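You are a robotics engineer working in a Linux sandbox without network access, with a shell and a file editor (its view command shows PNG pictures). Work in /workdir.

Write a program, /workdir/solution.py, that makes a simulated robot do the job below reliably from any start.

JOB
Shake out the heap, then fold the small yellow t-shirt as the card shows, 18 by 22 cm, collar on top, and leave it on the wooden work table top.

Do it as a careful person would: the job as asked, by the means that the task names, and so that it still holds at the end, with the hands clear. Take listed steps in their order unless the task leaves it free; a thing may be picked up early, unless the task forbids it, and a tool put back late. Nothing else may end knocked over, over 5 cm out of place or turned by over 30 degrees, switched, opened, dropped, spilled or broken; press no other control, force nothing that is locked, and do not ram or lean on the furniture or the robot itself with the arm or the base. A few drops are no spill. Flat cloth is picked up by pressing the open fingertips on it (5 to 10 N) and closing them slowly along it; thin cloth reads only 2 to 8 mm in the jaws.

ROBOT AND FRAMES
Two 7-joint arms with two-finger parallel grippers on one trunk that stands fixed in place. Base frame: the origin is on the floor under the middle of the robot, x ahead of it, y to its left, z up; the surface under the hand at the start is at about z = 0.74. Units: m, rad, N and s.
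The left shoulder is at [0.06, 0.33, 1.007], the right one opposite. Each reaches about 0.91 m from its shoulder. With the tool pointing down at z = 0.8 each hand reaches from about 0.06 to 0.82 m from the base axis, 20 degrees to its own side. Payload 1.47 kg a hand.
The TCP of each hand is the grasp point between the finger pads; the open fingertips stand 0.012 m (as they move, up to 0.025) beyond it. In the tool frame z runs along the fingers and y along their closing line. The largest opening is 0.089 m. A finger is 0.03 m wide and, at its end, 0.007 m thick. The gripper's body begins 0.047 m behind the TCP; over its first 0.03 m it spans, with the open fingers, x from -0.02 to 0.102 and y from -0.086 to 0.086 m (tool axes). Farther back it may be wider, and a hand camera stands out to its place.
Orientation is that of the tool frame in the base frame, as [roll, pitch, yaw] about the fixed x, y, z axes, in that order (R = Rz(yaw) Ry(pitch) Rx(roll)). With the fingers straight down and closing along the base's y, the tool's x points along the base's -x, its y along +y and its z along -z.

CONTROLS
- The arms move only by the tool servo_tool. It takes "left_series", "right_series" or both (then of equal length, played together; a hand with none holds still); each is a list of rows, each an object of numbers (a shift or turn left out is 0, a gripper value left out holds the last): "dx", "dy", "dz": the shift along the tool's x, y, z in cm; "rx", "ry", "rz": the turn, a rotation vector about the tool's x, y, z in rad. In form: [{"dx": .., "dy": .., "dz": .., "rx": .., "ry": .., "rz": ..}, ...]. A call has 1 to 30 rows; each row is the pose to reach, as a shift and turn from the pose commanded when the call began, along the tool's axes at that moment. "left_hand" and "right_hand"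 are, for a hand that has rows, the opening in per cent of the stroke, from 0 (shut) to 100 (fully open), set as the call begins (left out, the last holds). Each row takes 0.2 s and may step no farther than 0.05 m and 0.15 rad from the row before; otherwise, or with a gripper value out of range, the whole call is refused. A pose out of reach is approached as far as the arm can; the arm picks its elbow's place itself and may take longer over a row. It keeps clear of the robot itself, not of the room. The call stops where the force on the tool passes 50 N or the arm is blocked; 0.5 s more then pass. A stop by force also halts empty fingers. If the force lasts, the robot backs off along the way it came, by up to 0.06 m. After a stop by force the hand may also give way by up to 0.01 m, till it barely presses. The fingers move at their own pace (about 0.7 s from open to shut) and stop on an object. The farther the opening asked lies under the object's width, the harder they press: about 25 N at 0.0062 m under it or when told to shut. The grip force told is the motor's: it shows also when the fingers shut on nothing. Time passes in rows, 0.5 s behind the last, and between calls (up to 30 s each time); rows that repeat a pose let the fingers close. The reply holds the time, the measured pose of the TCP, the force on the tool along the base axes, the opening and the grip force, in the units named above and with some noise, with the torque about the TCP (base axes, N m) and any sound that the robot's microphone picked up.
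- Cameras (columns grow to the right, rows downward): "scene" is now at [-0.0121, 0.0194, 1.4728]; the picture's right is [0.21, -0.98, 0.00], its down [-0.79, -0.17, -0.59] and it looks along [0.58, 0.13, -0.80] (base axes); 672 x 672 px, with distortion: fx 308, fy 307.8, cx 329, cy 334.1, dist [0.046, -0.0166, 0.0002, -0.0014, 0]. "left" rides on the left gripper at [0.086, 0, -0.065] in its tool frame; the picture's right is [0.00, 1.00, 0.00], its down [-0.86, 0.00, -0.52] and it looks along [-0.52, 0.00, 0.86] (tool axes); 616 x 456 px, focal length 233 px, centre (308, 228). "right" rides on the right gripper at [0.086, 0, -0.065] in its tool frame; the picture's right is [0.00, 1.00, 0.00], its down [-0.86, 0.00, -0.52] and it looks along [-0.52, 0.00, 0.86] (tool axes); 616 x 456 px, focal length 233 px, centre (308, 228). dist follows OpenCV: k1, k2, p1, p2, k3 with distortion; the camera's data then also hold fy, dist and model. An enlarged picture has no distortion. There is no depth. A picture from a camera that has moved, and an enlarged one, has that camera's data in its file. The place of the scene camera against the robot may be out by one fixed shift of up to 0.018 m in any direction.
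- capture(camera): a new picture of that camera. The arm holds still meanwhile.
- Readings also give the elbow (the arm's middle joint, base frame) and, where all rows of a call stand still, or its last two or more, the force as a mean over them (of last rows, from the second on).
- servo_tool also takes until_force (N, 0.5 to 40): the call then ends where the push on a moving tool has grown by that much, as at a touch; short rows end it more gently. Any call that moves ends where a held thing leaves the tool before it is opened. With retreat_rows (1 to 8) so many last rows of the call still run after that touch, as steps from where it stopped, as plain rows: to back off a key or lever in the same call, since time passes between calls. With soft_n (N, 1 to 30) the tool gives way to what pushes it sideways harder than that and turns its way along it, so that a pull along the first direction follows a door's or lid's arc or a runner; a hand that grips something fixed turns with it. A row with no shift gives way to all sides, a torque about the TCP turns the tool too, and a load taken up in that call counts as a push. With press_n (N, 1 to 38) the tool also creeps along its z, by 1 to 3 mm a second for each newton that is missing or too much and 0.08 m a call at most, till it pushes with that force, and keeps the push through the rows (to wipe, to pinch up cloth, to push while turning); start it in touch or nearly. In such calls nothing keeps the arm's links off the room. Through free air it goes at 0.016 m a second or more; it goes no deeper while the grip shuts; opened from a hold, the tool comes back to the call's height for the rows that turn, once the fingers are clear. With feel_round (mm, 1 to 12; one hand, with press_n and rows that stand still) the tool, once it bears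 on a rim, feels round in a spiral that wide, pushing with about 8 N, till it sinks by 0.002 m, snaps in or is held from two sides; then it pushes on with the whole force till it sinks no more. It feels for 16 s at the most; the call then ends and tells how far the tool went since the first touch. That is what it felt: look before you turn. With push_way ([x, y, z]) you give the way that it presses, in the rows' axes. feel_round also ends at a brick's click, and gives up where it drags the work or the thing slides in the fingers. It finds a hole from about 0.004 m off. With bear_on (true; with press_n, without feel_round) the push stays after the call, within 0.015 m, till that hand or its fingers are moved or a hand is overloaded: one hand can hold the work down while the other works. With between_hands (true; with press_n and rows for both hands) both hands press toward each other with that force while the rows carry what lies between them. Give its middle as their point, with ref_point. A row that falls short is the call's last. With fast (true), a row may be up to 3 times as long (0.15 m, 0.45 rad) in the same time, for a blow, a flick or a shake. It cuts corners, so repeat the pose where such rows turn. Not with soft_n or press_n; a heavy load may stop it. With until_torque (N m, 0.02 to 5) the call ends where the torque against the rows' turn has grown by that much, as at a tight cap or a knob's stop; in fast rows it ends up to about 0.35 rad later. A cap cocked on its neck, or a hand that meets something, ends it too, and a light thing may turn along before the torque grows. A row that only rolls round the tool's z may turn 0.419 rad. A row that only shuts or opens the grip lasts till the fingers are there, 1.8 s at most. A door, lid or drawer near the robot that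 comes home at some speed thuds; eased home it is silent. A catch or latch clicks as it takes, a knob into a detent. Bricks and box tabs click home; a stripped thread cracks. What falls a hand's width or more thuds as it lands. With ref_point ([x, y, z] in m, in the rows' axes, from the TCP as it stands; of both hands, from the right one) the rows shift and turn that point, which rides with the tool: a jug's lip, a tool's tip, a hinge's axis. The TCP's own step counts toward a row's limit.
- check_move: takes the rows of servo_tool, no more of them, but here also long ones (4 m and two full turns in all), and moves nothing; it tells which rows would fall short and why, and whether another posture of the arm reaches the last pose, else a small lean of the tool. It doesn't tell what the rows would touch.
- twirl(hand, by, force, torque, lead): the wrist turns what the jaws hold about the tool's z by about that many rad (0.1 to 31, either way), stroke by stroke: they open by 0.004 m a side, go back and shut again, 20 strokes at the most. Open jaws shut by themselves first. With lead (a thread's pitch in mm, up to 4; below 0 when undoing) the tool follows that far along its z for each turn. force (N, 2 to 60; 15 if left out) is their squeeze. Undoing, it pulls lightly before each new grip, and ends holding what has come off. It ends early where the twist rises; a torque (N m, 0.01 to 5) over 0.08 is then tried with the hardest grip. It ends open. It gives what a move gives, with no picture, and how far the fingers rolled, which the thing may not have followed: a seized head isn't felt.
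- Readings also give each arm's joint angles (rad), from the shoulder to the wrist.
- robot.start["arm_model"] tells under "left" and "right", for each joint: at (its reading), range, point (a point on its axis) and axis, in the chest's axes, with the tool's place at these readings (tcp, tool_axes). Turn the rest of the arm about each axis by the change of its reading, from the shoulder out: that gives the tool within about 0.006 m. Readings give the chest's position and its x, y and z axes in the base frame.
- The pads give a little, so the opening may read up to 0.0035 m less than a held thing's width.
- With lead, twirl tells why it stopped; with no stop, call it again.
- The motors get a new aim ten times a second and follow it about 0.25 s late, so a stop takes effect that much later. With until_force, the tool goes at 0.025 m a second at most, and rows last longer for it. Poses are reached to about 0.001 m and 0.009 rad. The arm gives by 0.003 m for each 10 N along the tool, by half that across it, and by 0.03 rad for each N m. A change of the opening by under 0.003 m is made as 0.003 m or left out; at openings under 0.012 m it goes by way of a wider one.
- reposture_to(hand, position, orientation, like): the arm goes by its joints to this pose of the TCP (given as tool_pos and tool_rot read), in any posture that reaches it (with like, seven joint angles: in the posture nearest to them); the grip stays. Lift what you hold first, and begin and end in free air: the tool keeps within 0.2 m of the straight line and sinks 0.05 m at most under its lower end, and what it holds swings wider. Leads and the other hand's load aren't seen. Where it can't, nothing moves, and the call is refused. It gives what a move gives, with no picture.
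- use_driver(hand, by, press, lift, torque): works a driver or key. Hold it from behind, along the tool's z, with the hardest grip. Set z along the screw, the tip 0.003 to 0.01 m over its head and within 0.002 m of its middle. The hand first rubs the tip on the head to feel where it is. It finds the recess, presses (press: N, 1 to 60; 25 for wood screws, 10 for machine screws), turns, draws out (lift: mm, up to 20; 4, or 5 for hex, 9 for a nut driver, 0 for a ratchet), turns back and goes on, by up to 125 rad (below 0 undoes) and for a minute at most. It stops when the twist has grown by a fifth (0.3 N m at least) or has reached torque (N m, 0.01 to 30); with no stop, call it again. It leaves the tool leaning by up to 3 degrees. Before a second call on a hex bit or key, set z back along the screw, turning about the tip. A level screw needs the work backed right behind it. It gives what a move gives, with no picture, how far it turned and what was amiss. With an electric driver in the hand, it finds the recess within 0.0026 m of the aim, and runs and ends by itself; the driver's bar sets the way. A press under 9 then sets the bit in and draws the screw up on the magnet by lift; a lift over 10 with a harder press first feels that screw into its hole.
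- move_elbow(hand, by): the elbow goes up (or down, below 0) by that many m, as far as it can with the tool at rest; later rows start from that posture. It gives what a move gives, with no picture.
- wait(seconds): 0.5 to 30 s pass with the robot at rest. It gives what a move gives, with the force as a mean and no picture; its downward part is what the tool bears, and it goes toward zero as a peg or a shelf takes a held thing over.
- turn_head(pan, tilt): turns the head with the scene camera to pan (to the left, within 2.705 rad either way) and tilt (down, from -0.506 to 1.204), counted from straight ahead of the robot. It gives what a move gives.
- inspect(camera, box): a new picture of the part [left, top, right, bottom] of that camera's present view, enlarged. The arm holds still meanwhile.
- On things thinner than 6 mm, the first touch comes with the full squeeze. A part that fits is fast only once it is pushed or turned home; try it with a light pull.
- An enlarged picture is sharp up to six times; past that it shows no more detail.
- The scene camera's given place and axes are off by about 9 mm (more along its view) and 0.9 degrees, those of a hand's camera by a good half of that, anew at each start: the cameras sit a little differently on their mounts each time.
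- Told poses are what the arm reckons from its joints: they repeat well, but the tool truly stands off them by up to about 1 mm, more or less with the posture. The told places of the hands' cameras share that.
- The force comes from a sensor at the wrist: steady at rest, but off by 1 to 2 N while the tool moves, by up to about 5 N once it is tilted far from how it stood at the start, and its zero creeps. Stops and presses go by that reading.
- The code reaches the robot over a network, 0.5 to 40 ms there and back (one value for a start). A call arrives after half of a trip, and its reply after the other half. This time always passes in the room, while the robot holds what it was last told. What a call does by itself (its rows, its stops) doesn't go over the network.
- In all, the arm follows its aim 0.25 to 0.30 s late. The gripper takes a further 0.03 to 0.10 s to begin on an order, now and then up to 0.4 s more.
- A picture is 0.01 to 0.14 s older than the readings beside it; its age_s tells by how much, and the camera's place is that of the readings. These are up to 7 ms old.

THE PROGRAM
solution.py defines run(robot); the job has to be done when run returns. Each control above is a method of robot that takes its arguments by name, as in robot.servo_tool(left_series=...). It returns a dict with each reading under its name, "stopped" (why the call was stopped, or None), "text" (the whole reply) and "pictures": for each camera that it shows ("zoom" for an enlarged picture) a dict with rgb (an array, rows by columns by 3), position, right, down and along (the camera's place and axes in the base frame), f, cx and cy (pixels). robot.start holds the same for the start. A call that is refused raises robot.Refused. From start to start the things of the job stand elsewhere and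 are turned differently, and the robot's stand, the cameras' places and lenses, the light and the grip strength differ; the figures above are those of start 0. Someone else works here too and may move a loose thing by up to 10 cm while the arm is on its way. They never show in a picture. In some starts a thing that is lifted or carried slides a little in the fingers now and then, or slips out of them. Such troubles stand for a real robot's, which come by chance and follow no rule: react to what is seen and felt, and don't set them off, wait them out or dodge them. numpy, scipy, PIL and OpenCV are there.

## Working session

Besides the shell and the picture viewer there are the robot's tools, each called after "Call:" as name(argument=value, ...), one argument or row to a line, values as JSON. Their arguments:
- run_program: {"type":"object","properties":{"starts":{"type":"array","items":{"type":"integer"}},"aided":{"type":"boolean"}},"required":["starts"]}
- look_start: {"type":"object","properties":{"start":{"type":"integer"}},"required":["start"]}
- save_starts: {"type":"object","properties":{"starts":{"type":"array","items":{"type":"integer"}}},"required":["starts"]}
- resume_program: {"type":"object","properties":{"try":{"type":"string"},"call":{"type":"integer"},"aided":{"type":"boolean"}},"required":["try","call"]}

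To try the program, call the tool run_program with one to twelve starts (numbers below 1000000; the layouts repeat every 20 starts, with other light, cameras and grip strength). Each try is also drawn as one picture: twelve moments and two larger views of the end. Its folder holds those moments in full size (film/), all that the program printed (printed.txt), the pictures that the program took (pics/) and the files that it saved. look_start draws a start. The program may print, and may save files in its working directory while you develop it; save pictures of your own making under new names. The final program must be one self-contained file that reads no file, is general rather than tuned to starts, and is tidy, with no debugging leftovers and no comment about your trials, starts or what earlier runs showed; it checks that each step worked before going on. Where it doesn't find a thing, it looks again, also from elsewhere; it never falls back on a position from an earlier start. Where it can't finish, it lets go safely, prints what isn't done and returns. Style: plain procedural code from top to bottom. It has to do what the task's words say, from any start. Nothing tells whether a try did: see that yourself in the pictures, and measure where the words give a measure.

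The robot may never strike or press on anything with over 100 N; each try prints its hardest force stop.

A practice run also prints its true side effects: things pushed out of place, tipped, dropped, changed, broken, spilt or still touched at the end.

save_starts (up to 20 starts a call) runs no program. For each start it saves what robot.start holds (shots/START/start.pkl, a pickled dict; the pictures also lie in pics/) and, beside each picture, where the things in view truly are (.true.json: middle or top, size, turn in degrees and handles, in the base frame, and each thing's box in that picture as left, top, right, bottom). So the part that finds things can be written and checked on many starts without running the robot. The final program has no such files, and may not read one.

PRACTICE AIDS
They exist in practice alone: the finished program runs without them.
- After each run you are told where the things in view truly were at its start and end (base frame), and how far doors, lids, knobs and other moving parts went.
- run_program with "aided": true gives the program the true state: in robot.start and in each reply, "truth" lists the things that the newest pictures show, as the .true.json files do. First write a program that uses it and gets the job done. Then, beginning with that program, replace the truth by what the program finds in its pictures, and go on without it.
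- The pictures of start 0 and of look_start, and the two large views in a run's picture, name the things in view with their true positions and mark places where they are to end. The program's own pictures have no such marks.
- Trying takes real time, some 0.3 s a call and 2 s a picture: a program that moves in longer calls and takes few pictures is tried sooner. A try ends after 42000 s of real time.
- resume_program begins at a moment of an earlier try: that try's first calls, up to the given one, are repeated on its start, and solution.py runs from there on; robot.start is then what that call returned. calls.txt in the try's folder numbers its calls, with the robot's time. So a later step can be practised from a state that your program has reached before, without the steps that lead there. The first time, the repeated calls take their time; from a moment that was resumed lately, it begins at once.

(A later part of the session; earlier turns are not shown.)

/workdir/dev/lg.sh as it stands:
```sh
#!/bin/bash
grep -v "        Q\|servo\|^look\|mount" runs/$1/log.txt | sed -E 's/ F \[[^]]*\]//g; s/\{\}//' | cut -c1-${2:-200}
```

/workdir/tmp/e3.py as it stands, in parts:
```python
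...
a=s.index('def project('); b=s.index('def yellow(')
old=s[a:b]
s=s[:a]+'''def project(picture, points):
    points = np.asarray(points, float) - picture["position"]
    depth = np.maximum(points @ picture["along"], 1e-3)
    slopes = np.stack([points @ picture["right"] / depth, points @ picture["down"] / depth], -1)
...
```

```bash
cd /workdir; for s in 56 57 58 59 60 61 62 63 64 65 66 67; do echo "--- $s"; grep "^start\|^==\|TROUBLE\|MISSED\|FAULT\|RESULT\|END\|FORCED\|REFUSED\|^end\|patting" runs/023_start$s/log.txt | sed -E "s/^== \[(.*)\] ([0-9.]+) \[.*/== \1 \2/" | awk '/^==/{last=$0;next}{if(last!=""){print last;last=""};print}' | cut -c1-200; done
```

```text
--- 56
start 23:22:10 {'k': 1, 'redo_by': 270, 'redo': 'stroke'}
== 'heap', 'line', 'corners', 'hem', 'shoulders', 'shoulders', 'shoulders', 'hem', 'shoulders' 0.979
   END size [0.183, 0.209] widths [0.179, 0.179] stray 0.002 skew 0.003 rosette [0.139, 0.002] top [0.778]
  patting t 326.7 | l [0.648, 0.08, 0.75] F [-0.2, -0.6, 1.5] w 0.0137 | r [0.66, -0.043, 0.751] F [-2.1, -0.1, 7.2] w 0.0144
   END size [0.186, 0.218] widths [0.181, 0.18] stray 0.003 skew 0.005 rosette [0.14, 0.001] top [0.769]
  patting t 362.9 | l [0.651, 0.081, 0.748] F [-0.2, -0.7, 3.2] w 0.0137 | r [0.666, -0.041, 0.751] F [-2.2, -0.2, 6.7] w 0.0144
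   END size [0.188, 0.22] widths [0.185, 0.179] stray 0.002 skew 0.003 rosette [0.142, 0.001] top [0.768]
RESULT []
end 392.8 02:16:13
--- 57
start 23:22:05 {'k': 3, 'redo_by': 270, 'redo': 'stroke'}
== 'heap', 'line', 'corners', 'corners', 'shoulders' 0.955
MISSED
FORCED
RESULT ['forced']
== 'heap', 'line', 'line', 'corners', 'shoulders' 0.968
MISSED
   END size [0.182, 0.212] widths [0.18, 0.172] stray 0.004 skew 0.006 rosette [0.162, 0.007] top [0.78]
   END size [0.182, 0.218] widths [0.183, 0.173] stray 0.003 skew 0.005 rosette [0.161, 0.009] top [0.768]
  patting t 533.6 | l [0.669, 0.051, 0.749] F [0.3, 0.3, 3.1] w 0.0144 | r [0.662, -0.073, 0.75] F [-2.5, -0.6, 7.1] w 0.0137
   END size [0.185, 0.218] widths [0.185, 0.176] stray 0.001 skew 0.007 rosette [0.159, 0.008] top [0.767]
RESULT []
end 558.7 03:10:34
--- 58
start 23:20:56 {'k': 2, 'redo_by': 270, 'redo': 'fold_left'}
== 'heap', 'line', 'corners', 'corners', 'corners', 'shoulders' 0.966
FORCED
RESULT ['forced']
== 'heap', 'line', 'corners', 'corners', 'corners', 'shoulders' 0.943
MISSED
MISSED
   END size [0.206, 0.214] widths [0.208, 0.166] stray 0.006 skew 0.008 rosette [0.151, -0.005] top [0.778]
   END size [0.204, 0.216] widths [0.207, 0.17] stray 0.001 skew 0.007 rosette [0.15, -0.003] top [0.767]
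  patting t 546.2 | l [0.656, 0.095, 0.75] F [0.6, -0.6, 2.3] w 0.0136 | r [0.661, -0.028, 0.75] F [-2.0, -0.6, 5.1] w 0.0141
   END size [0.202, 0.224] widths [0.207, 0.174] stray 0.001 skew 0.004 rosette [0.148, -0.001] top [0.766]
RESULT ['its size is off', 'its edges stray']
end 572.3 03:12:25
--- 59
start 23:20:57 {'k': 3, 'redo_by': 270, 'redo': None}
== 'heap', 'line', 'corners', 'corners', 'shoulders' 0.956
   END size [0.178, 0.207] widths [0.166, 0.16] stray 0.011 skew 0.005 rosette [0.144, 0.009] top [0.779]
RESULT ['its edges stray']
== 'heap', 'line', 'corners', 'corners', 'shoulders', 'shoulders' 0.961
   END size [0.174, 0.211] widths [0.173, 0.166] stray 0.002 skew 0.003 rosette [0.148, -0.003] top [0.779]
   END size [0.176, 0.216] widths [0.173, 0.171] stray 0.003 skew 0.004 rosette [0.147, -0.004] top [0.768]
  patting t 506.0 | l [0.664, 0.067, 0.75] F [-0.4, -0.8, 1.8] w 0.0144 | r [0.673, -0.057, 0.751] F [-1.3, 0.2, 5.5] w 0.0141
   END size [0.177, 0.215] widths [0.175, 0.174] stray 0.002 skew 0.005 rosette [0.147, -0.006] top [0.766]
RESULT []
end 531.2 03:14:53
--- 60
start 23:20:56 {'k': 0, 'redo_by': 270, 'redo': 'fold_hem'}
== 'heap', 'line', 'corners', 'corners', 'shoulders' 0.96
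FORCED
RESULT ['forced']
== 'heap', 'line', 'corners', 'corners', 'shoulders' 0.948
   END size [0.188, 0.211] widths [0.176, 0.184] stray 0.003 skew 0.003 rosette [0.144, -0.006] top [0.778]
  patting t 470.4 | l [0.657, 0.067, 0.749] F [0.8, -0.2, 2.3] w 0.0144 | r [0.666, -0.056, 0.75] F [-0.8, 0.1, 4.6] w 0.0139
   END size [0.188, 0.219] widths [0.182, 0.187] stray 0.002 skew 0.003 rosette [0.143, -0.005] top [0.768]
  patting t 504.4 | l [0.659, 0.064, 0.749] F [-0.1, -0.5, 3.9] w 0.0137 | r [0.673, -0.059, 0.75] F [-1.6, -0.1, 6.5] w 0.0139
   END size [0.189, 0.218] widths [0.183, 0.186] stray 0.002 skew 0.004 rosette [0.145, -0.004] top [0.767]
RESULT []
end 535.2 03:03:03
--- 61
start 23:22:08 {'k': 3, 'redo_by': 270, 'redo': 'fold_hem'}
== 'heap', 'line', 'corners', 'corners', 'shoulders' 0.974
FORCED
RESULT ['forced']
== 'heap', 'line', 'corners', 'corners', 'corners', 'shoulders' 0.956
MISSED
   END size [0.187, 0.212] widths [0.191, 0.164] stray 0.002 skew 0.009 rosette [0.157, 0.004] top [0.782]
   END size [0.186, 0.221] widths [0.191, 0.17] stray 0.002 skew 0.007 rosette [0.155, 0.003] top [0.777]
  patting t 488.7 | l [0.651, 0.111, 0.748] F [0.0, -0.6, -0.1] w 0.0149 | r [0.655, -0.014, 0.752] F [-2.1, -0.6, 7.8] w 0.0144
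   END size [0.181, 0.213] widths [0.177, 0.174] stray 0.004 skew 0.009 rosette [0.157, -0.015] top [0.78]
RESULT []
end 513.6 02:56:59
--- 62
start 23:20:57 {'k': 3, 'redo_by': 270, 'redo': 'fold_hem'}
== 'heap', 'line', 'corners', 'corners', 'shoulders' 0.945
FORCED
RESULT ['forced']
== 'heap', 'line', 'line', 'corners', 'corners', 'corners', 'corners', 'hem', 'shoulders' 0.965
   END size [0.176, 0.212] widths [0.168, 0.171] stray 0.003 skew 0.006 rosette [0.157, -0.012] top [0.777]
   END size [0.18, 0.216] widths [0.172, 0.177] stray 0.003 skew 0.008 rosette [0.156, -0.009] top [0.77]
  patting t 554.9 | l [0.664, 0.063, 0.75] F [0.2, 0.2, 1.5] w 0.014 | r [0.663, -0.06, 0.751] F [-1.9, -1.0, 6.6] w 0.0144
   END size [0.185, 0.22] widths [0.181, 0.177] stray 0.004 skew 0.005 rosette [0.153, -0.011] top [0.767]
RESULT []
end 580.7 03:22:06
--- 63
start 23:20:55 {'k': 0, 'redo_by': 270, 'redo': 'stroke'}
== 'heap', 'line', 'corners', 'shoulders', 'shoulders' 0.931
FORCED
RESULT ['forced']
== 'heap', 'line', 'corners', 'corners', 'corners', 'corners', 'shoulders', 'hem', 'shoulders' 0.968
   END size [0.188, 0.212] widths [0.193, 0.169] stray 0.002 skew 0.005 rosette [0.154, -0.012] top [0.777]
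  patting t 541.3 | l [0.654, 0.074, 0.75] F [-0.2, 0.6, -0.2] w 0.0141 | r [0.659, -0.05, 0.751] F [-1.8, 0.4, 5.7] w 0.0144
   END size [0.192, 0.217] widths [0.197, 0.174] stray 0.002 skew 0.004 rosette [0.148, -0.013] top [0.767]
  patting t 575.9 | l [0.657, 0.07, 0.748] F [0.2, -0.4, 1.7] w 0.0141 | r [0.665, -0.053, 0.751] F [-2.1, -0.9, 5.9] w 0.0137
   END size [0.194, 0.218] widths [0.199, 0.175] stray 0.002 skew 0.006 rosette [0.15, -0.012] top [0.767]
RESULT []
end 605.3 03:27:36
--- 64
start 23:22:07 {'k': 2, 'redo_by': 270, 'redo': 'fold_left'}
== 'heap', 'line', 'corners', 'shoulders' 0.968
FORCED
RESULT ['forced']
== 'heap', 'line', 'corners' 0.875
MISSED
== 'heap', 'line', 'corners', 'miss' 0.888
MISSED
== 'heap', 'line', 'corners', 'miss', 'miss', 'corners', 'shoulders' 0.956
   END size [0.179, 0.214] widths [0.174, 0.175] stray 0.002 skew 0.006 rosette [0.155, 0.004] top [0.778]
   END size [0.183, 0.222] widths [0.182, 0.175] stray 0.002 skew 0.007 rosette [0.157, 0.005] top [0.77]
  patting t 455.5 | l [0.673, 0.09, 0.749] F [-0.2, 0.2, 1.9] w 0.0139 | r [0.681, -0.034, 0.751] F [-1.5, 1.1, 6.5] w 0.0139
   END size [0.188, 0.222] widths [0.187, 0.176] stray 0.002 skew 0.005 rosette [0.155, 0.004] top [0.767]
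RESULT []
end 481.6 02:42:57
--- 65
start 23:22:09 {'k': 1, 'redo_by': 270, 'redo': None}
== 'heap', 'line', 'corners', 'corners', 'corners', 'corners', 'line', 'corners', 'shoulders' 0.943
   END size [0.179, 0.215] widths [0.176, 0.174] stray 0.003 skew 0.003 rosette [0.147, -0.011] top [0.775]
  patting t 366.2 | l [0.672, 0.064, 0.75] F [0.3, -0.7, 1.1] w 0.0144 | r [0.668, -0.059, 0.75] F [-1.1, -0.6, 6.7] w 0.0144
   END size [0.18, 0.224] widths [0.18, 0.175] stray 0.001 skew 0.006 rosette [0.15, -0.012] top [0.769]
  patting t 402.6 | l [0.672, 0.064, 0.748] F [0.0, -0.4, 2.5] w 0.0136 | r [0.674, -0.06, 0.75] F [-1.0, -0.8, 5.4] w 0.0144
   END size [0.181, 0.225] widths [0.181, 0.175] stray 0.001 skew 0.005 rosette [0.151, -0.011] top [0.769]
RESULT []
end 432.6 02:44:02
--- 66
start 23:22:12 {'k': 2, 'redo_by': 270, 'redo': None}
== 'heap', 'line', 'corners', 'corners', 'shoulders', 'shoulders' 0.938
   END size [0.184, 0.206] widths [0.183, 0.172] stray 0.003 skew 0.006 rosette [0.147, -0.002] top [0.777]
RESULT ['its size is off']
== 'heap', 'line', 'corners', 'corners', 'corners' 0.932
MISSED
== 'heap', 'line', 'corners', 'corners', 'corners', 'miss', 'corners', 'shoulders', 'hem', 'shoulders', 'shoulders' 0.92
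   END size [0.177, 0.2] widths [0.163, 0.169] stray 0.005 skew 0.005 rosette [0.147, 0.0] top [0.782]
   END size [0.173, 0.205] widths [0.17, 0.169] stray 0.002 skew 0.006 rosette [0.145, 0.001] top [0.773]
  patting t 637.3 | l [0.653, 0.065, 0.749] F [0.5, 0.1, 2.2] w 0.0144 | r [0.66, -0.056, 0.752] F [-1.9, -0.3, 10.4] w 0.0144
   END size [0.177, 0.207] widths [0.176, 0.17] stray 0.001 skew 0.006 rosette [0.144, 0.001] top [0.771]
RESULT []
end 661.4 03:45:50
--- 67
start 23:20:57 {'k': 0, 'redo_by': 270, 'redo': 'stroke'}
== 'heap', 'line', 'corners', 'corners', 'shoulders' 0.96
FORCED
RESULT ['forced']
== 'heap', 'line', 'line', 'corners', 'corners', 'corners', 'hem', 'shoulders' 0.965
   END size [0.174, 0.21] widths [0.173, 0.17] stray 0.002 skew 0.002 rosette [0.133, 0.003] top [0.779]
  patting t 558.8 | l [0.668, 0.091, 0.75] F [0.1, -0.6, 1.5] w 0.0143 | r [0.669, -0.031, 0.751] F [-2.2, -0.3, 7.8] w 0.0136
   END size [0.177, 0.216] widths [0.176, 0.173] stray 0.002 skew 0.003 rosette [0.135, 0.002] top [0.77]
  patting t 593.9 | l [0.673, 0.093, 0.748] F [-0.9, 0.1, 6.1] w 0.0143 | r [0.678, -0.03, 0.751] F [-2.2, -0.4, 7.3] w 0.0143
   END size [0.179, 0.217] widths [0.178, 0.175] stray 0.002 skew 0.004 rosette [0.135, 0.001] top [0.769]
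RESULT []
end 625.8 03:32:22
```

```bash
cd /workdir; python3 - <<'EOF'
import glob,cv2,numpy as np
rows=[]
for s in range(56,68):
    f=sorted(glob.glob('runs/023_start%d/d*_end.jpg'%s))
    f=f[1::2][-3:]
    ims=[cv2.resize(cv2.imread(x),(320,320)) for x in f]
    for im,x in zip(ims,f): cv2.putText(im,x[9:],(3,14),0,0.45,(0,255,0),1)
    while len(ims)<3: ims.append(np.zeros((320,320,3),np.uint8))
    rows.append(np.hstack(ims))
cv2.imwrite('tmp/a.png',np.vstack([np.hstack(rows[i:i+2]) for i in range(0,12,2)]))
EOF
```

```text
(no output)
```

View /workdir/tmp/a.png

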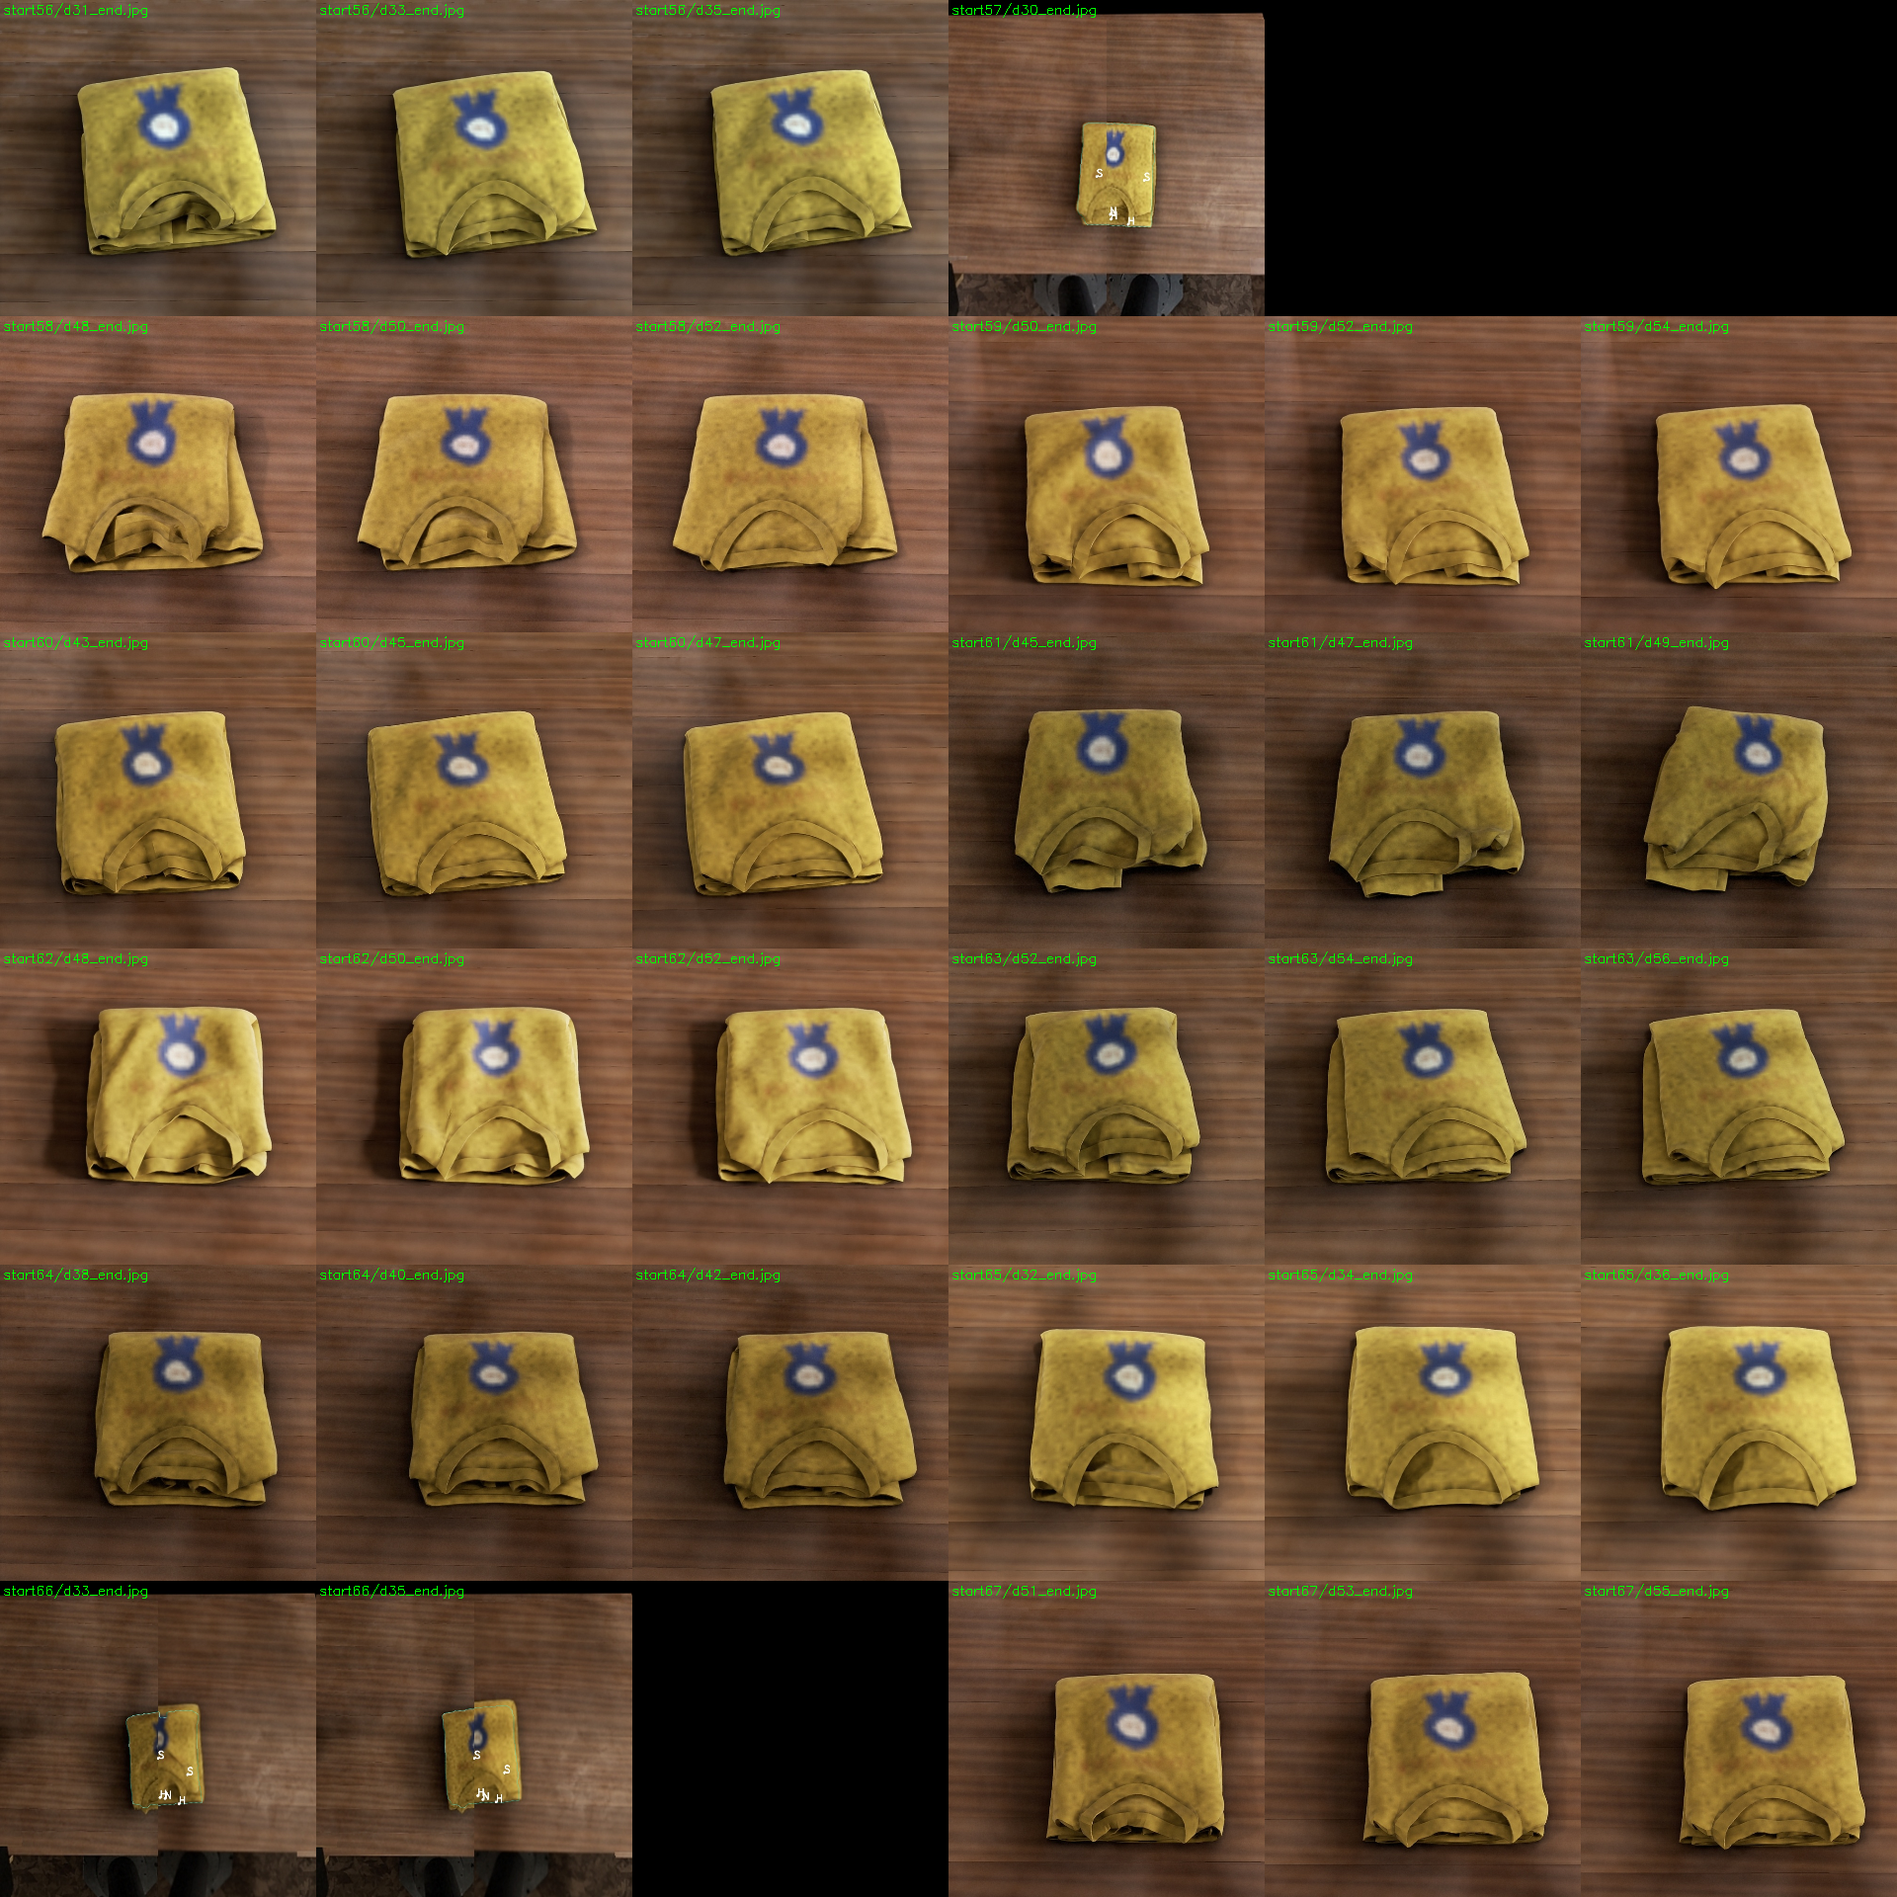

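```bash
cd /workdir; for s in 58 61 57; do echo "=== $s"; dev/lg.sh 023_start$s 230 | awk '/## three/{n++} {a[NR]=$0} /## two/{last=NR} END{for(i=last;i<=NR;i++)print a[i]}' | grep -v "^   L\|^   R\|^   near\|^   far" | sed -E "s/\{'corners.*//" | head -50; done
```

```text
=== 58
## two frame [0.421, 0.007] -0.014
   widths [0.178, 0.168]
  pressed t 469.3 | l [0.446, 0.064, 0.746] w 0.0355 | r [0.444, -0.052, 0.744] w 0.0352
     T H [[0.451, -0.027, 0.753], [0.456, 0.032, 0.75]] S [[0.767, -0.055, 0.765], [0.743, 0.052, 0.762]] N [0.852, -0.015, 0.742] open 0.5 top 0.769 
  closed t 471.3 | l [0.448, 0.063, 0.745] w 0.0035 | r [0.445, -0.051, 0.745] w 0.004
     T H [[0.444, -0.026, 0.756], [0.452, 0.032, 0.748]] S [[0.766, -0.054, 0.765], [0.74, 0.053, 0.762]] N [0.851, -0.014, 0.742] open 0.48 top 0.769 
   collar seen 0.25
  folded t 476.6 | l [0.583, 0.064, 0.772] w 0.0035 | r [0.581, -0.055, 0.773] w 0.004
     T H [[0.581, -0.03, 0.782], [0.598, 0.034, 0.761]] S [[0.567, -0.032, 0.752], [0.532, 0.074, 0.758]] N [0.644, 0.016, 0.742] open 0.28 top 0.79 
  released t 479.4 | l [0.619, 0.068, 0.862] w 0.0397 | r [0.617, -0.059, 0.862] w 0.04
     T H [[0.609, -0.033, 0.766], [0.602, 0.035, 0.756]] S [[0.567, -0.032, 0.754], [0.531, 0.074, 0.759]] N [0.644, 0.016, 0.742] open 0.29 top 0.772 
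     T H [[0.609, -0.033, 0.766], [0.602, 0.035, 0.756]] S [[0.567, -0.032, 0.754], [0.531, 0.074, 0.759]] N [0.644, 0.016, 0.742] open 0.29 top 0.772 
## three frame [0.412, 0.019] -0.035
   widths [0.192, 0.192] length 0.234
  pressed t 489.6 | l [0.597, 0.079, 0.745] w 0.0504 | r [0.593, -0.052, 0.745] w 0.0499
     T H [[0.612, -0.033, 0.756], [0.602, 0.035, 0.756]] S [[0.567, -0.03, 0.746], [0.532, 0.074, 0.756]] N [0.644, 0.015, 0.742] open 0.29 top 0.773 
  closed t 492.0 | l [0.597, 0.076, 0.748] w 0.008 | r [0.593, -0.051, 0.747] w 0.0067
     T H [[0.598, -0.043, 0.771], [0.606, 0.031, 0.774]] S [[0.58, -0.026, 0.745], [0.551, 0.071, 0.755]] N [0.631, 0.018, 0.748] open 0.24 top 0.791 
  hanging t 494.7 | l [0.784, 0.076, 0.962] w 0.0072 | r [0.779, -0.062, 0.963] w 0.0056
     T H [[0.767, -0.054, 0.985], [0.772, 0.03, 0.986]] S [[0.783, -0.039, 0.946], [0.78, 0.065, 0.909]] N [0.796, 0.017, 0.985] open 0.09 top 0.997 
  turned t 497.4 | l [0.58, 0.08, 0.781] w 0.0072 | r [0.575, -0.052, 0.781] w 0.0056
     T H [[0.567, -0.044, 0.804], [0.57, 0.034, 0.807]] S [[0.582, -0.03, 0.764], [0.62, 0.073, 0.752]] N [0.596, 0.024, 0.803] open 0.2 top 0.814 
  released t 499.6 | l [0.527, 0.086, 0.866] w 0.0488 | r [0.522, -0.055, 0.866] w 0.0483
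     T H [[0.526, -0.039, 0.754], [0.521, 0.029, 0.754]] S [[0.577, -0.031, 0.75], [0.62, 0.073, 0.753]] N [0.536, 0.016, 0.758] open 0.27 top 0.785 
     T H [[0.526, -0.039, 0.754], [0.521, 0.029, 0.755]] S [[0.577, -0.031, 0.75], [0.62, 0.073, 0.753]] N [0.537, 0.016, 0.758] open 0.27 top 0.785 
## four frame [0.507, 0.015] 0.029
   widths [0.211, 0.164] length 0.209 rosette [0.153, -0.004]
  stroked t 509.8 | l [0.506, 0.074, 0.83] w 0.0176 | r [0.509, -0.044, 0.831] w 0.0173
     T H [[0.526, -0.04, 0.753], [0.52, 0.029, 0.752]] S [[0.577, -0.032, 0.75], [0.62, 0.073, 0.753]] N [0.527, 0.019, 0.753] open 0.27 top 0.778 
     T H [[0.526, -0.04, 0.753], [0.52, 0.029, 0.752]] S [[0.577, -0.032, 0.75], [0.62, 0.073, 0.753]] N [0.527, 0.019, 0.753] open 0.27 top 0.778 
## end frame [0.508, 0.015] 0.029
   END size [0.206, 0.214] widths [0.208, 0.166] stray 0.006 skew 0.008 rosette [0.151, -0.005] top [0.778]
     T H [[0.527, -0.04, 0.752], [0.522, 0.029, 0.75]] S [[0.577, -0.032, 0.749], [0.622, 0.074, 0.753]] N [0.521, 0.018, 0.749] open 0.27 top 0.767 
## end frame [0.506, 0.012] 0.043
   END size [0.204, 0.216] widths [0.207, 0.17] stray 0.001 skew 0.007 rosette [0.15, -0.003] top [0.767]
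VARIANT 2
  patting t 546.2 | l [0.656, 0.095, 0.75] w 0.0136 | r [0.661, -0.028, 0.75] w 0.0141
     T H [[0.528, -0.04, 0.752], [0.523, 0.029, 0.75]] S [[0.578, -0.032, 0.749], [0.622, 0.072, 0.751]] N [0.521, 0.018, 0.749] open 0.27 top 0.767 
     T H [[0.527, -0.043, 0.749], [0.524, 0.026, 0.75]] S [[0.577, -0.035, 0.749], [0.621, 0.072, 0.753]] N [0.511, 0.019, 0.746] open 0.28 top 0.766 
## end frame [0.506, 0.011] 0.04
   END size [0.202, 0.224] widths [0.207, 0.174] stray 0.001 skew 0.004 rosette [0.148, -0.001] top [0.766]
RESULT ['its size is off', 'its edges stray']
end 572.3 03:12:25
=== 61
## two frame [0.437, 0.024] -0.058
   widths [0.168, 0.17]
  pressed t 413.0 | l [0.464, 0.082, 0.745] w 0.0352 | r [0.457, -0.036, 0.745] w 0.0355
     T H [[0.455, 0.008, 0.758], [0.438, 0.03, 0.753]] S [[0.766, -0.061, 0.769], [0.783, 0.031, 0.759]] N [0.862, 0.006, 0.742] open 0.47 top 0.775 
  closed t 415.0 | l [0.466, 0.08, 0.745] w 0.006 | r [0.458, -0.036, 0.745] w 0.0024
     T H [[0.448, 0.007, 0.758], [0.438, 0.038, 0.75]] S [[0.764, -0.06, 0.769], [0.78, 0.031, 0.759]] N [0.86, 0.007, 0.742] open 0.46 top 0.775 
   collar seen 0.239
  folded t 420.3 | l [0.585, 0.074, 0.773] w 0.006 | r [0.578, -0.043, 0.773] w 0.0024
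     T H [[0.595, 0.0, 0.784], [0.557, 0.033, 0.781]] S [[0.552, -0.035, 0.755], [0.564, 0.061, 0.751]] N [0.641, 0.037, 0.742] open 0.25 top 0.789 
  released t 423.0 | l [0.62, 0.077, 0.863] w 0.04 | r [0.613, -0.049, 0.861] w 0.0396
     T H [[0.611, 0.0, 0.764], [0.636, 0.019, 0.745]] S [[0.551, -0.036, 0.756], [0.563, 0.061, 0.754]] N [0.641, 0.037, 0.742] open 0.25 top 0.783 
REPOSTURE right [-0.417, -0.213, 0.742, 1.859, 0.044, 1.124, 0.323]
     T H [[0.611, 0.0, 0.764], [0.636, 0.019, 0.745]] S [[0.551, -0.036, 0.756], [0.563, 0.061, 0.754]] N [0.641, 0.037, 0.742] open 0.25 top 0.783 
## three frame [0.421, 0.032] -0.023
   widths [0.173, 0.189] length 0.223
  pressed t 435.0 | l [0.593, 0.094, 0.745] w 0.0499 | r [0.59, -0.037, 0.746] w 0.0499
     T H [[0.612, -0.001, 0.759], [0.636, 0.018, 0.744]] S [[0.551, -0.035, 0.746], [0.563, 0.061, 0.749]] N [0.641, 0.036, 0.742] open 0.25 top 0.782 
  closed t 437.4 | l [0.594, 0.091, 0.746] w 0.0089 | r [0.591, -0.036, 0.748] w 0.0092
     T H [[0.607, -0.006, 0.775], [0.633, 0.025, 0.745]] S [[0.567, -0.033, 0.747], [0.572, 0.059, 0.749]] N [0.629, 0.036, 0.743] open 0.21 top 0.783 
  hanging t 440.0 | l [0.787, 0.092, 0.965] w 0.0079 | r [0.784, -0.042, 0.963] w 0.0084
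     T H [[0.779, -0.011, 0.994], [0.819, 0.022, 0.977]] S [[0.785, -0.038, 0.934], [0.783, 0.059, 0.94]] N [0.815, 0.034, 0.976] open 0.07 top 0.994 
  turned t 442.6 | l [0.582, 0.095, 0.779] w 0.0079 | r [0.579, -0.04, 0.78] w 0.0084
     T H [[0.578, -0.009, 0.811], [0.613, 0.027, 0.796]] S [[0.592, -0.039, 0.753], [0.591, 0.061, 0.756]] N [0.608, 0.037, 0.794] open 0.17 top 0.811 
  released t 444.7 | l [0.529, 0.1, 0.865] w 0.0484 | r [0.526, -0.043, 0.866] w 0.0484
     T H [[0.527, -0.005, 0.77], [0.568, 0.033, 0.787]] S [[0.592, -0.04, 0.751], [0.591, 0.062, 0.752]] N [0.603, 0.04, 0.782] open 0.22 top 0.814 
     T H [[0.527, -0.005, 0.77], [0.568, 0.033, 0.786]] S [[0.592, -0.04, 0.751], [0.591, 0.062, 0.752]] N [0.603, 0.04, 0.782] open 0.22 top 0.814 
## four frame [0.514, 0.022] 0.063
   widths [0.187, 0.159] length 0.197 rosette [0.153, 0.003]
  stroked t 452.6 | l [0.511, 0.082, 0.832] w 0.0173 | r [0.518, -0.037, 0.832] w 0.0173
     T H [[0.519, -0.005, 0.757], [0.496, 0.02, 0.748]] S [[0.589, -0.04, 0.75], [0.59, 0.062, 0.753]] N [0.513, 0.041, 0.766] open 0.24 top 0.782 
     T H [[0.519, -0.005, 0.756], [0.496, 0.02, 0.748]] S [[0.589, -0.04, 0.75], [0.59, 0.062, 0.753]] N [0.513, 0.041, 0.766] open 0.24 top 0.782 
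## end frame [0.5, 0.024] 0.037
   END size [0.187, 0.212] widths [0.191, 0.164] stray 0.002 skew 0.009 rosette [0.157, 0.004] top [0.782]
     T H [[0.52, -0.003, 0.752], [0.497, 0.017, 0.747]] S [[0.591, -0.04, 0.75], [0.591, 0.063, 0.753]] N [0.513, 0.036, 0.754] open 0.25 top 0.777 
## end frame [0.504, 0.027] 0.041
   END size [0.186, 0.221] widths [0.191, 0.17] stray 0.002 skew 0.007 rosette [0.155, 0.003] top [0.777]
VARIANT 3
  patting t 488.7 | l [0.651, 0.111, 0.748] w 0.0149 | r [0.655, -0.014, 0.752] w 0.0144
     T H [[0.52, -0.004, 0.753], [0.498, 0.016, 0.747]] S [[0.593, -0.042, 0.75], [0.593, 0.062, 0.753]] N [0.516, 0.033, 0.754] open 0.23 top 0.783 
     T H [[0.518, -0.005, 0.752], [0.499, 0.018, 0.747]] S [[0.58, -0.059, 0.749], [0.601, 0.043, 0.752]] N [0.518, 0.018, 0.754] open 0.23 top 0.78 
## end frame [0.505, 0.006] -0.082
   END size [0.181, 0.213] widths [0.177, 0.174] stray 0.004 skew 0.009 rosette [0.157, -0.015] top [0.78]
RESULT []
end 513.6 02:56:59
=== 57
## two frame [0.435, -0.02] -0.009
   widths [0.171, 0.175]
  pressed t 456.3 | l [0.452, 0.038, 0.745] w 0.0361 | r [0.451, -0.079, 0.744] w 0.0357
     T H [[0.442, -0.05, 0.76], [0.447, -0.009, 0.751]] S [[0.763, -0.089, 0.773], [0.769, 0.014, 0.759]] N [0.856, -0.011, 0.742] open 0.49 top 0.774 
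  closed t 458.2 | l [0.453, 0.037, 0.745] w 0.0046 | r [0.453, -0.078, 0.746] w 0.0034
     T H [[0.44, -0.057, 0.764], [0.447, -0.009, 0.763]] S [[0.757, -0.087, 0.772], [0.766, 0.016, 0.759]] N [0.853, -0.012, 0.742] open 0.49 top 0.775 
   collar seen 0.244
  folded t 463.6 | l [0.585, 0.038, 0.773] w 0.0042 | r [0.584, -0.081, 0.771] w 0.0034
     T H [[0.591, -0.059, 0.792], [0.584, -0.009, 0.789]] S [[0.553, -0.083, 0.756], [0.557, 0.024, 0.753]] N [0.641, -0.004, 0.742] open 0.26 top 0.794 
  released t 466.4 | l [0.621, 0.042, 0.861] w 0.0399 | r [0.621, -0.086, 0.86] w 0.0395
     T H [[0.625, -0.054, 0.751], [0.62, -0.01, 0.75]] S [[0.551, -0.083, 0.76], [0.556, 0.024, 0.755]] N [0.641, -0.004, 0.742] open 0.26 top 0.786 
     T H [[0.625, -0.054, 0.751], [0.62, -0.01, 0.75]] S [[0.551, -0.083, 0.76], [0.556, 0.024, 0.755]] N [0.641, -0.004, 0.742] open 0.26 top 0.786 
## three frame [0.419, -0.012] -0.048
   widths [0.183, 0.178] length 0.226
  pressed t 476.1 | l [0.596, 0.045, 0.745] w 0.0502 | r [0.59, -0.086, 0.745] w 0.0505
     T H [[0.625, -0.058, 0.751], [0.619, -0.007, 0.748]] S [[0.55, -0.083, 0.746], [0.555, 0.023, 0.751]] N [0.641, -0.004, 0.742] open 0.26 top 0.779 
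  closed t 482.0 | l [0.597, 0.043, 0.747] w 0.0076 | r [0.59, -0.083, 0.747] w 0.0103
     T H [[0.613, -0.064, 0.752], [0.612, -0.004, 0.747]] S [[0.561, -0.081, 0.748], [0.565, 0.021, 0.752]] N [0.624, -0.006, 0.757] open 0.22 top 0.787 
  hanging t 484.7 | l [0.786, 0.04, 0.963] w 0.0068 | r [0.78, -0.098, 0.963] w 0.0087
     T H [[0.786, -0.08, 0.976], [0.796, -0.007, 0.97]] S [[0.777, -0.096, 0.925], [0.785, 0.016, 0.921]] N [0.803, -0.013, 0.98] open 0.09 top 0.995 
  turned t 487.5 | l [0.582, 0.048, 0.78] w 0.0068 | r [0.576, -0.086, 0.78] w 0.0087
     T H [[0.584, -0.068, 0.792], [0.593, 0.002, 0.786]] S [[0.603, -0.088, 0.751], [0.613, 0.026, 0.752]] N [0.606, -0.003, 0.792] open 0.19 top 0.817 
  released t 489.6 | l [0.53, 0.054, 0.867] w 0.0483 | r [0.523, -0.088, 0.866] w 0.0486
     T H [[0.522, -0.053, 0.77], [0.525, -0.007, 0.752]] S [[0.604, -0.088, 0.749], [0.614, 0.026, 0.754]] N [0.537, 0.0, 0.754] open 0.25 top 0.791 
     T H [[0.522, -0.052, 0.77], [0.525, -0.007, 0.752]] S [[0.604, -0.088, 0.749], [0.614, 0.026, 0.754]] N [0.537, 0.0, 0.753] open 0.25 top 0.789 
## four frame [0.511, -0.017] -0.052
   widths [0.179, 0.172] length 0.21 rosette [0.164, 0.007]
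  stroked t 498.9 | l [0.514, 0.044, 0.828] w 0.0171 | r [0.507, -0.077, 0.829] w 0.0175
     T H [[0.513, -0.047, 0.765], [0.524, -0.007, 0.752]] S [[0.604, -0.088, 0.749], [0.613, 0.026, 0.754]] N [0.534, -0.003, 0.753] open 0.25 top 0.78 
     T H [[0.513, -0.047, 0.765], [0.524, -0.007, 0.752]] S [[0.604, -0.088, 0.749], [0.613, 0.026, 0.754]] N [0.534, -0.003, 0.753] open 0.25 top 0.78 
## end frame [0.51, -0.014] -0.069
   END size [0.182, 0.212] widths [0.18, 0.172] stray 0.004 skew 0.006 rosette [0.162, 0.007] top [0.78]
     T H [[0.512, -0.05, 0.76], [0.523, -0.01, 0.75]] S [[0.604, -0.09, 0.75], [0.613, 0.025, 0.753]] N [0.533, -0.007, 0.752] open 0.26 top 0.768 
## end frame [0.51, -0.017] -0.06
   END size [0.182, 0.218] widths [0.183, 0.173] stray 0.003 skew 0.005 rosette [0.161, 0.009] top [0.768]
VARIANT 3
  patting t 533.6 | l [0.669, 0.051, 0.749] w 0.0144 | r [0.662, -0.073, 0.75] w 0.0137
     T H [[0.513, -0.054, 0.76], [0.524, -0.013, 0.751]] S [[0.607, -0.091, 0.75], [0.613, 0.024, 0.753]] N [0.534, -0.009, 0.752] open 0.26 top 0.769 
     T H [[0.516, -0.055, 0.753], [0.527, -0.015, 0.75]] S [[0.611, -0.093, 0.749], [0.614, 0.023, 0.753]] N [0.533, -0.011, 0.752] open 0.26 top 0.767 
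## end frame [0.514, -0.02] -0.042
   END size [0.185, 0.218] widths [0.185, 0.176] stray 0.001 skew 0.007 rosette [0.159, 0.008] top [0.767]
RESULT []
end 558.7 03:10:34
```

```bash
cd /workdir; ls runs/023_start58 runs/023_start61 runs/023_start63 | grep "jpg\|:" | tr '\n' ' '; grep -h "mount\|^edge\|^table" runs/023_start*/log.txt | cut -c1-160
```

```text
runs/023_start58: d01_line.jpg d02_corners.jpg d03_pair.jpg d04_corners.jpg d05_pair.jpg d06_corners.jpg d07_pair.jpg d08_shoulders.jpg d09_pair.jpg d10_swap.jpg d11_pair.jpg d12_flat.jpg d13_flat.jpg d14_side.jpg d15_one.jpg d16_one.jpg d17_side.jpg d18_line.jpg d19_corners.jpg d20_pair.jpg d21_corners.jpg d22_pair.jpg d23_corners.jpg d24_pair.jpg d25_shoulders.jpg d26_pair.jpg d27_swap.jpg d28_pair.jpg d29_flat.jpg d30_flat.jpg d31_side.jpg d32_one.jpg d33_one.jpg d34_side.jpg d35_two.jpg d36_two.jpg d37_two.jpg d38_two.jpg d39_two.jpg d40_two.jpg d41_midway.jpg d42_three.jpg d43_three.jpg d44_hanging.jpg d45_four.jpg d46_four.jpg d47_end.jpg d48_end.jpg d49_end.jpg d50_end.jpg d51_end.jpg d52_end.jpg runs/023_start61: d01_line.jpg d02_corners.jpg d03_pair.jpg d04_corners.jpg d05_pair.jpg d06_shoulders.jpg d07_pair.jpg d08_flat.jpg d09_flat.jpg d10_side.jpg d11_one.jpg d12_one.jpg d13_side.jpg d14_two.jpg d15_two.jpg d16_midway.jpg d17_line.jpg d18_corners.jpg d19_pair.jpg d20_corners.jpg d21_pair.jpg d22_corners.jpg d23_pair.jpg d24_shoulders.jpg d25_pair.jpg d26_swap.jpg d27_pair.jpg d28_flat.jpg d29_flat.jpg d30_side.jpg d31_one.jpg d32_one.jpg d33_side.jpg d34_two.jpg d35_two.jpg d36_two.jpg d37_two.jpg d38_midway.jpg d39_three.jpg d40_three.jpg d41_hanging.jpg d42_four.jpg d43_four.jpg d44_end.jpg d45_end.jpg d46_end.jpg d47_end.jpg d48_end.jpg d49_end.jpg runs/023_start63: d01_line.jpg d02_corners.jpg d03_pair.jpg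 d04_shoulders.jpg d05_pair.jpg d06_shoulders.jpg d07_pair.jpg d08_flat.jpg d09_flat.jpg d10_side.jpg d11_one.jpg d12_one.jpg d13_side.jpg d14_two.jpg d15_two.jpg d16_midway.jpg d17_three.jpg d18_three.jpg d19_hanging.jpg d20_four.jpg d21_four.jpg d22_line.jpg d23_corners.jpg d24_pair.jpg d25_corners.jpg d26_pair.jpg d27_corners.jpg d28_pair.jpg d29_corners.jpg d30_pair.jpg d31_shoulders.jpg d32_pair.jpg d33_hem.jpg d34_pair.jpg d35_shoulders.jpg d36_pair.jpg d37_flat.jpg d38_flat.jpg d39_side.jpg d40_one.jpg d41_one.jpg d42_side.jpg d43_two.jpg d44_two.jpg d45_midway.jpg d46_three.jpg d47_three.jpg d48_hanging.jpg d49_four.jpg d50_four.jpg d51_end.jpg d52_end.jpg d53_end.jpg d54_end.jpg d55_end.jpg d56_end.jpg    mount [-86.25, 51.75, 94.25, 50.5] [-1.843, 0.75, 0.025, -0.149, 0.171, 3.204] 0.527
   mount [-88.25, 62.5, 93.0, 62.25] [-1.107, -3.95, 0.474, 0.824, -0.138, 0.695] 0.729
edge 0.404
table 0.741
   mount [-95.25, 53.75, 78.25, 55.0] [4.119, -1.704, -4.414, -0.058, 0.358, -3.379] 2.048
   mount [-93.0, 57.75, 97.0, 60.5] [-0.98, -1.246, 5.583, 0.739, -1.957, -6.563] 3.032
edge 0.404
table 0.741
   mount [-94.5, 62.5, 88.75, 63.75] [1.297, -3.945, 1.681, 0.929, -0.461, -3.128] 1.19
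   mount [-64.5, 43.5, 88.5, 42.75] [-6.588, 0.466, -19.319, -1.828, -1.152, 2.313] 18.24
   mount [-100.75, 43.75, 88.5, 42.5] [2.802, 5.181, 5.173, -0.581, 1.374, 2.875] 2.915
edge 0.402
table 0.741
   mount [-94.0, 45.25, 80.0, 46.25] [3.383, 2.224, -4.087, -0.814, 0.404, -2.712] 1.647
   mount [-82.5, 39.5, 87.0, 40.0] [-1.146, 4.376, -7.094, -1.52, -0.511, -1.168] 3.071
edge 0.406
table 0.741
   mount [-82.5, 49.25, 102.5, 49.25] [-4.602, 2.142, 2.716, -0.185, -1.286, 0.335] 1.404
   mount [-83.75, 43.25, 93.25, 41.25] [-2.209, 4.146, -2.147, -1.033, 0.312, 5.107] 2.073
edge 0.404
table 0.741
   mount [-72.5, 53.25, 98.0, 52.75] [-6.33, -1.549, -6.418, -0.267, -1.341, 1.699] 3.626
   mount [-83.5, 49.25, 93.75, 48.0] [-2.415, 1.389, -1.997, -0.459, -0.003, 3.255] 0.867
edge 0.406
table 0.741
   mount [-84.5, 63.25, 117.75, 65.25] [-7.065, -1.52, 12.007, 1.372, -3.394, -4.133] 9.04
   mount [-86.0, 60.25, 83.75, 62.25] [0.5, -5.429, -6.909, 0.45, -1.156, -4.925] 4.266
edge 0.406
table 0.741
   mount [-101.25, 49.75, 89.5, 49.75] [2.624, 2.649, 6.005, 0.009, 0.755, -0.193] 2.098
   mount [-87.5, 56.25, 89.0, 55.75] [-0.345, -1.946, -2.479, 0.164, 0.203, 1.251] 0.483
edge 0.404
table 0.741
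   mount [-89.25, 63.25, 99.75, 61.75] [-2.321, -2.785, 5.018, 0.999, 0.311, 3.801] 2.097
   mount [-84.0, 43.25, 93.5, 43.25] [-2.276, 3.779, -1.841, -0.926, -0.614, 0.157] 0.963
edge 0.408
table 0.741
   mount [-91.0, 53.75, 99.75, 52.5] [-1.914, 1.277, 6.006, 0.283, 0.142, 3.182] 2.073
   mount [-61.75, 46.25, 85.5, 47.5] [-6.823, -2.388, -24.056, -1.682, -2.102, -2.607] 28.072
   mount [-85.25, 46.5, 85.25, 47.5] [-0.035, 1.193, -6.414, -0.816, -0.511, -2.473] 2.06
edge 0.406
table 0.741
   mount [-92.25, 55.25, 78.25, 57.25] [3.418, -3.034, -6.401, 0.025, -0.312, -5.168] 3.61
   mount [-99.25, 56.75, 93.0, 69.5] [1.014, -2.536, 7.027, 0.916, -7.969, -30.654] 36.334
   mount [-102.75, 73.5, 93.0, 69.5] [2.226, -5.302, 8.695, 1.8, 3.513, 9.253] 7.791
edge 0.404
table 0.741
   mount [-86.0, 48.25, 76.0, 48.5] [2.604, -0.712, -12.406, -0.971, 0.505, -0.804] 6.941
   mount [-83.5, 59.5, 97.25, 58.0] [-3.187, -2.489, 0.177, 0.508, 0.056, 3.902] 1.206
edge 0.408
table 0.741
```

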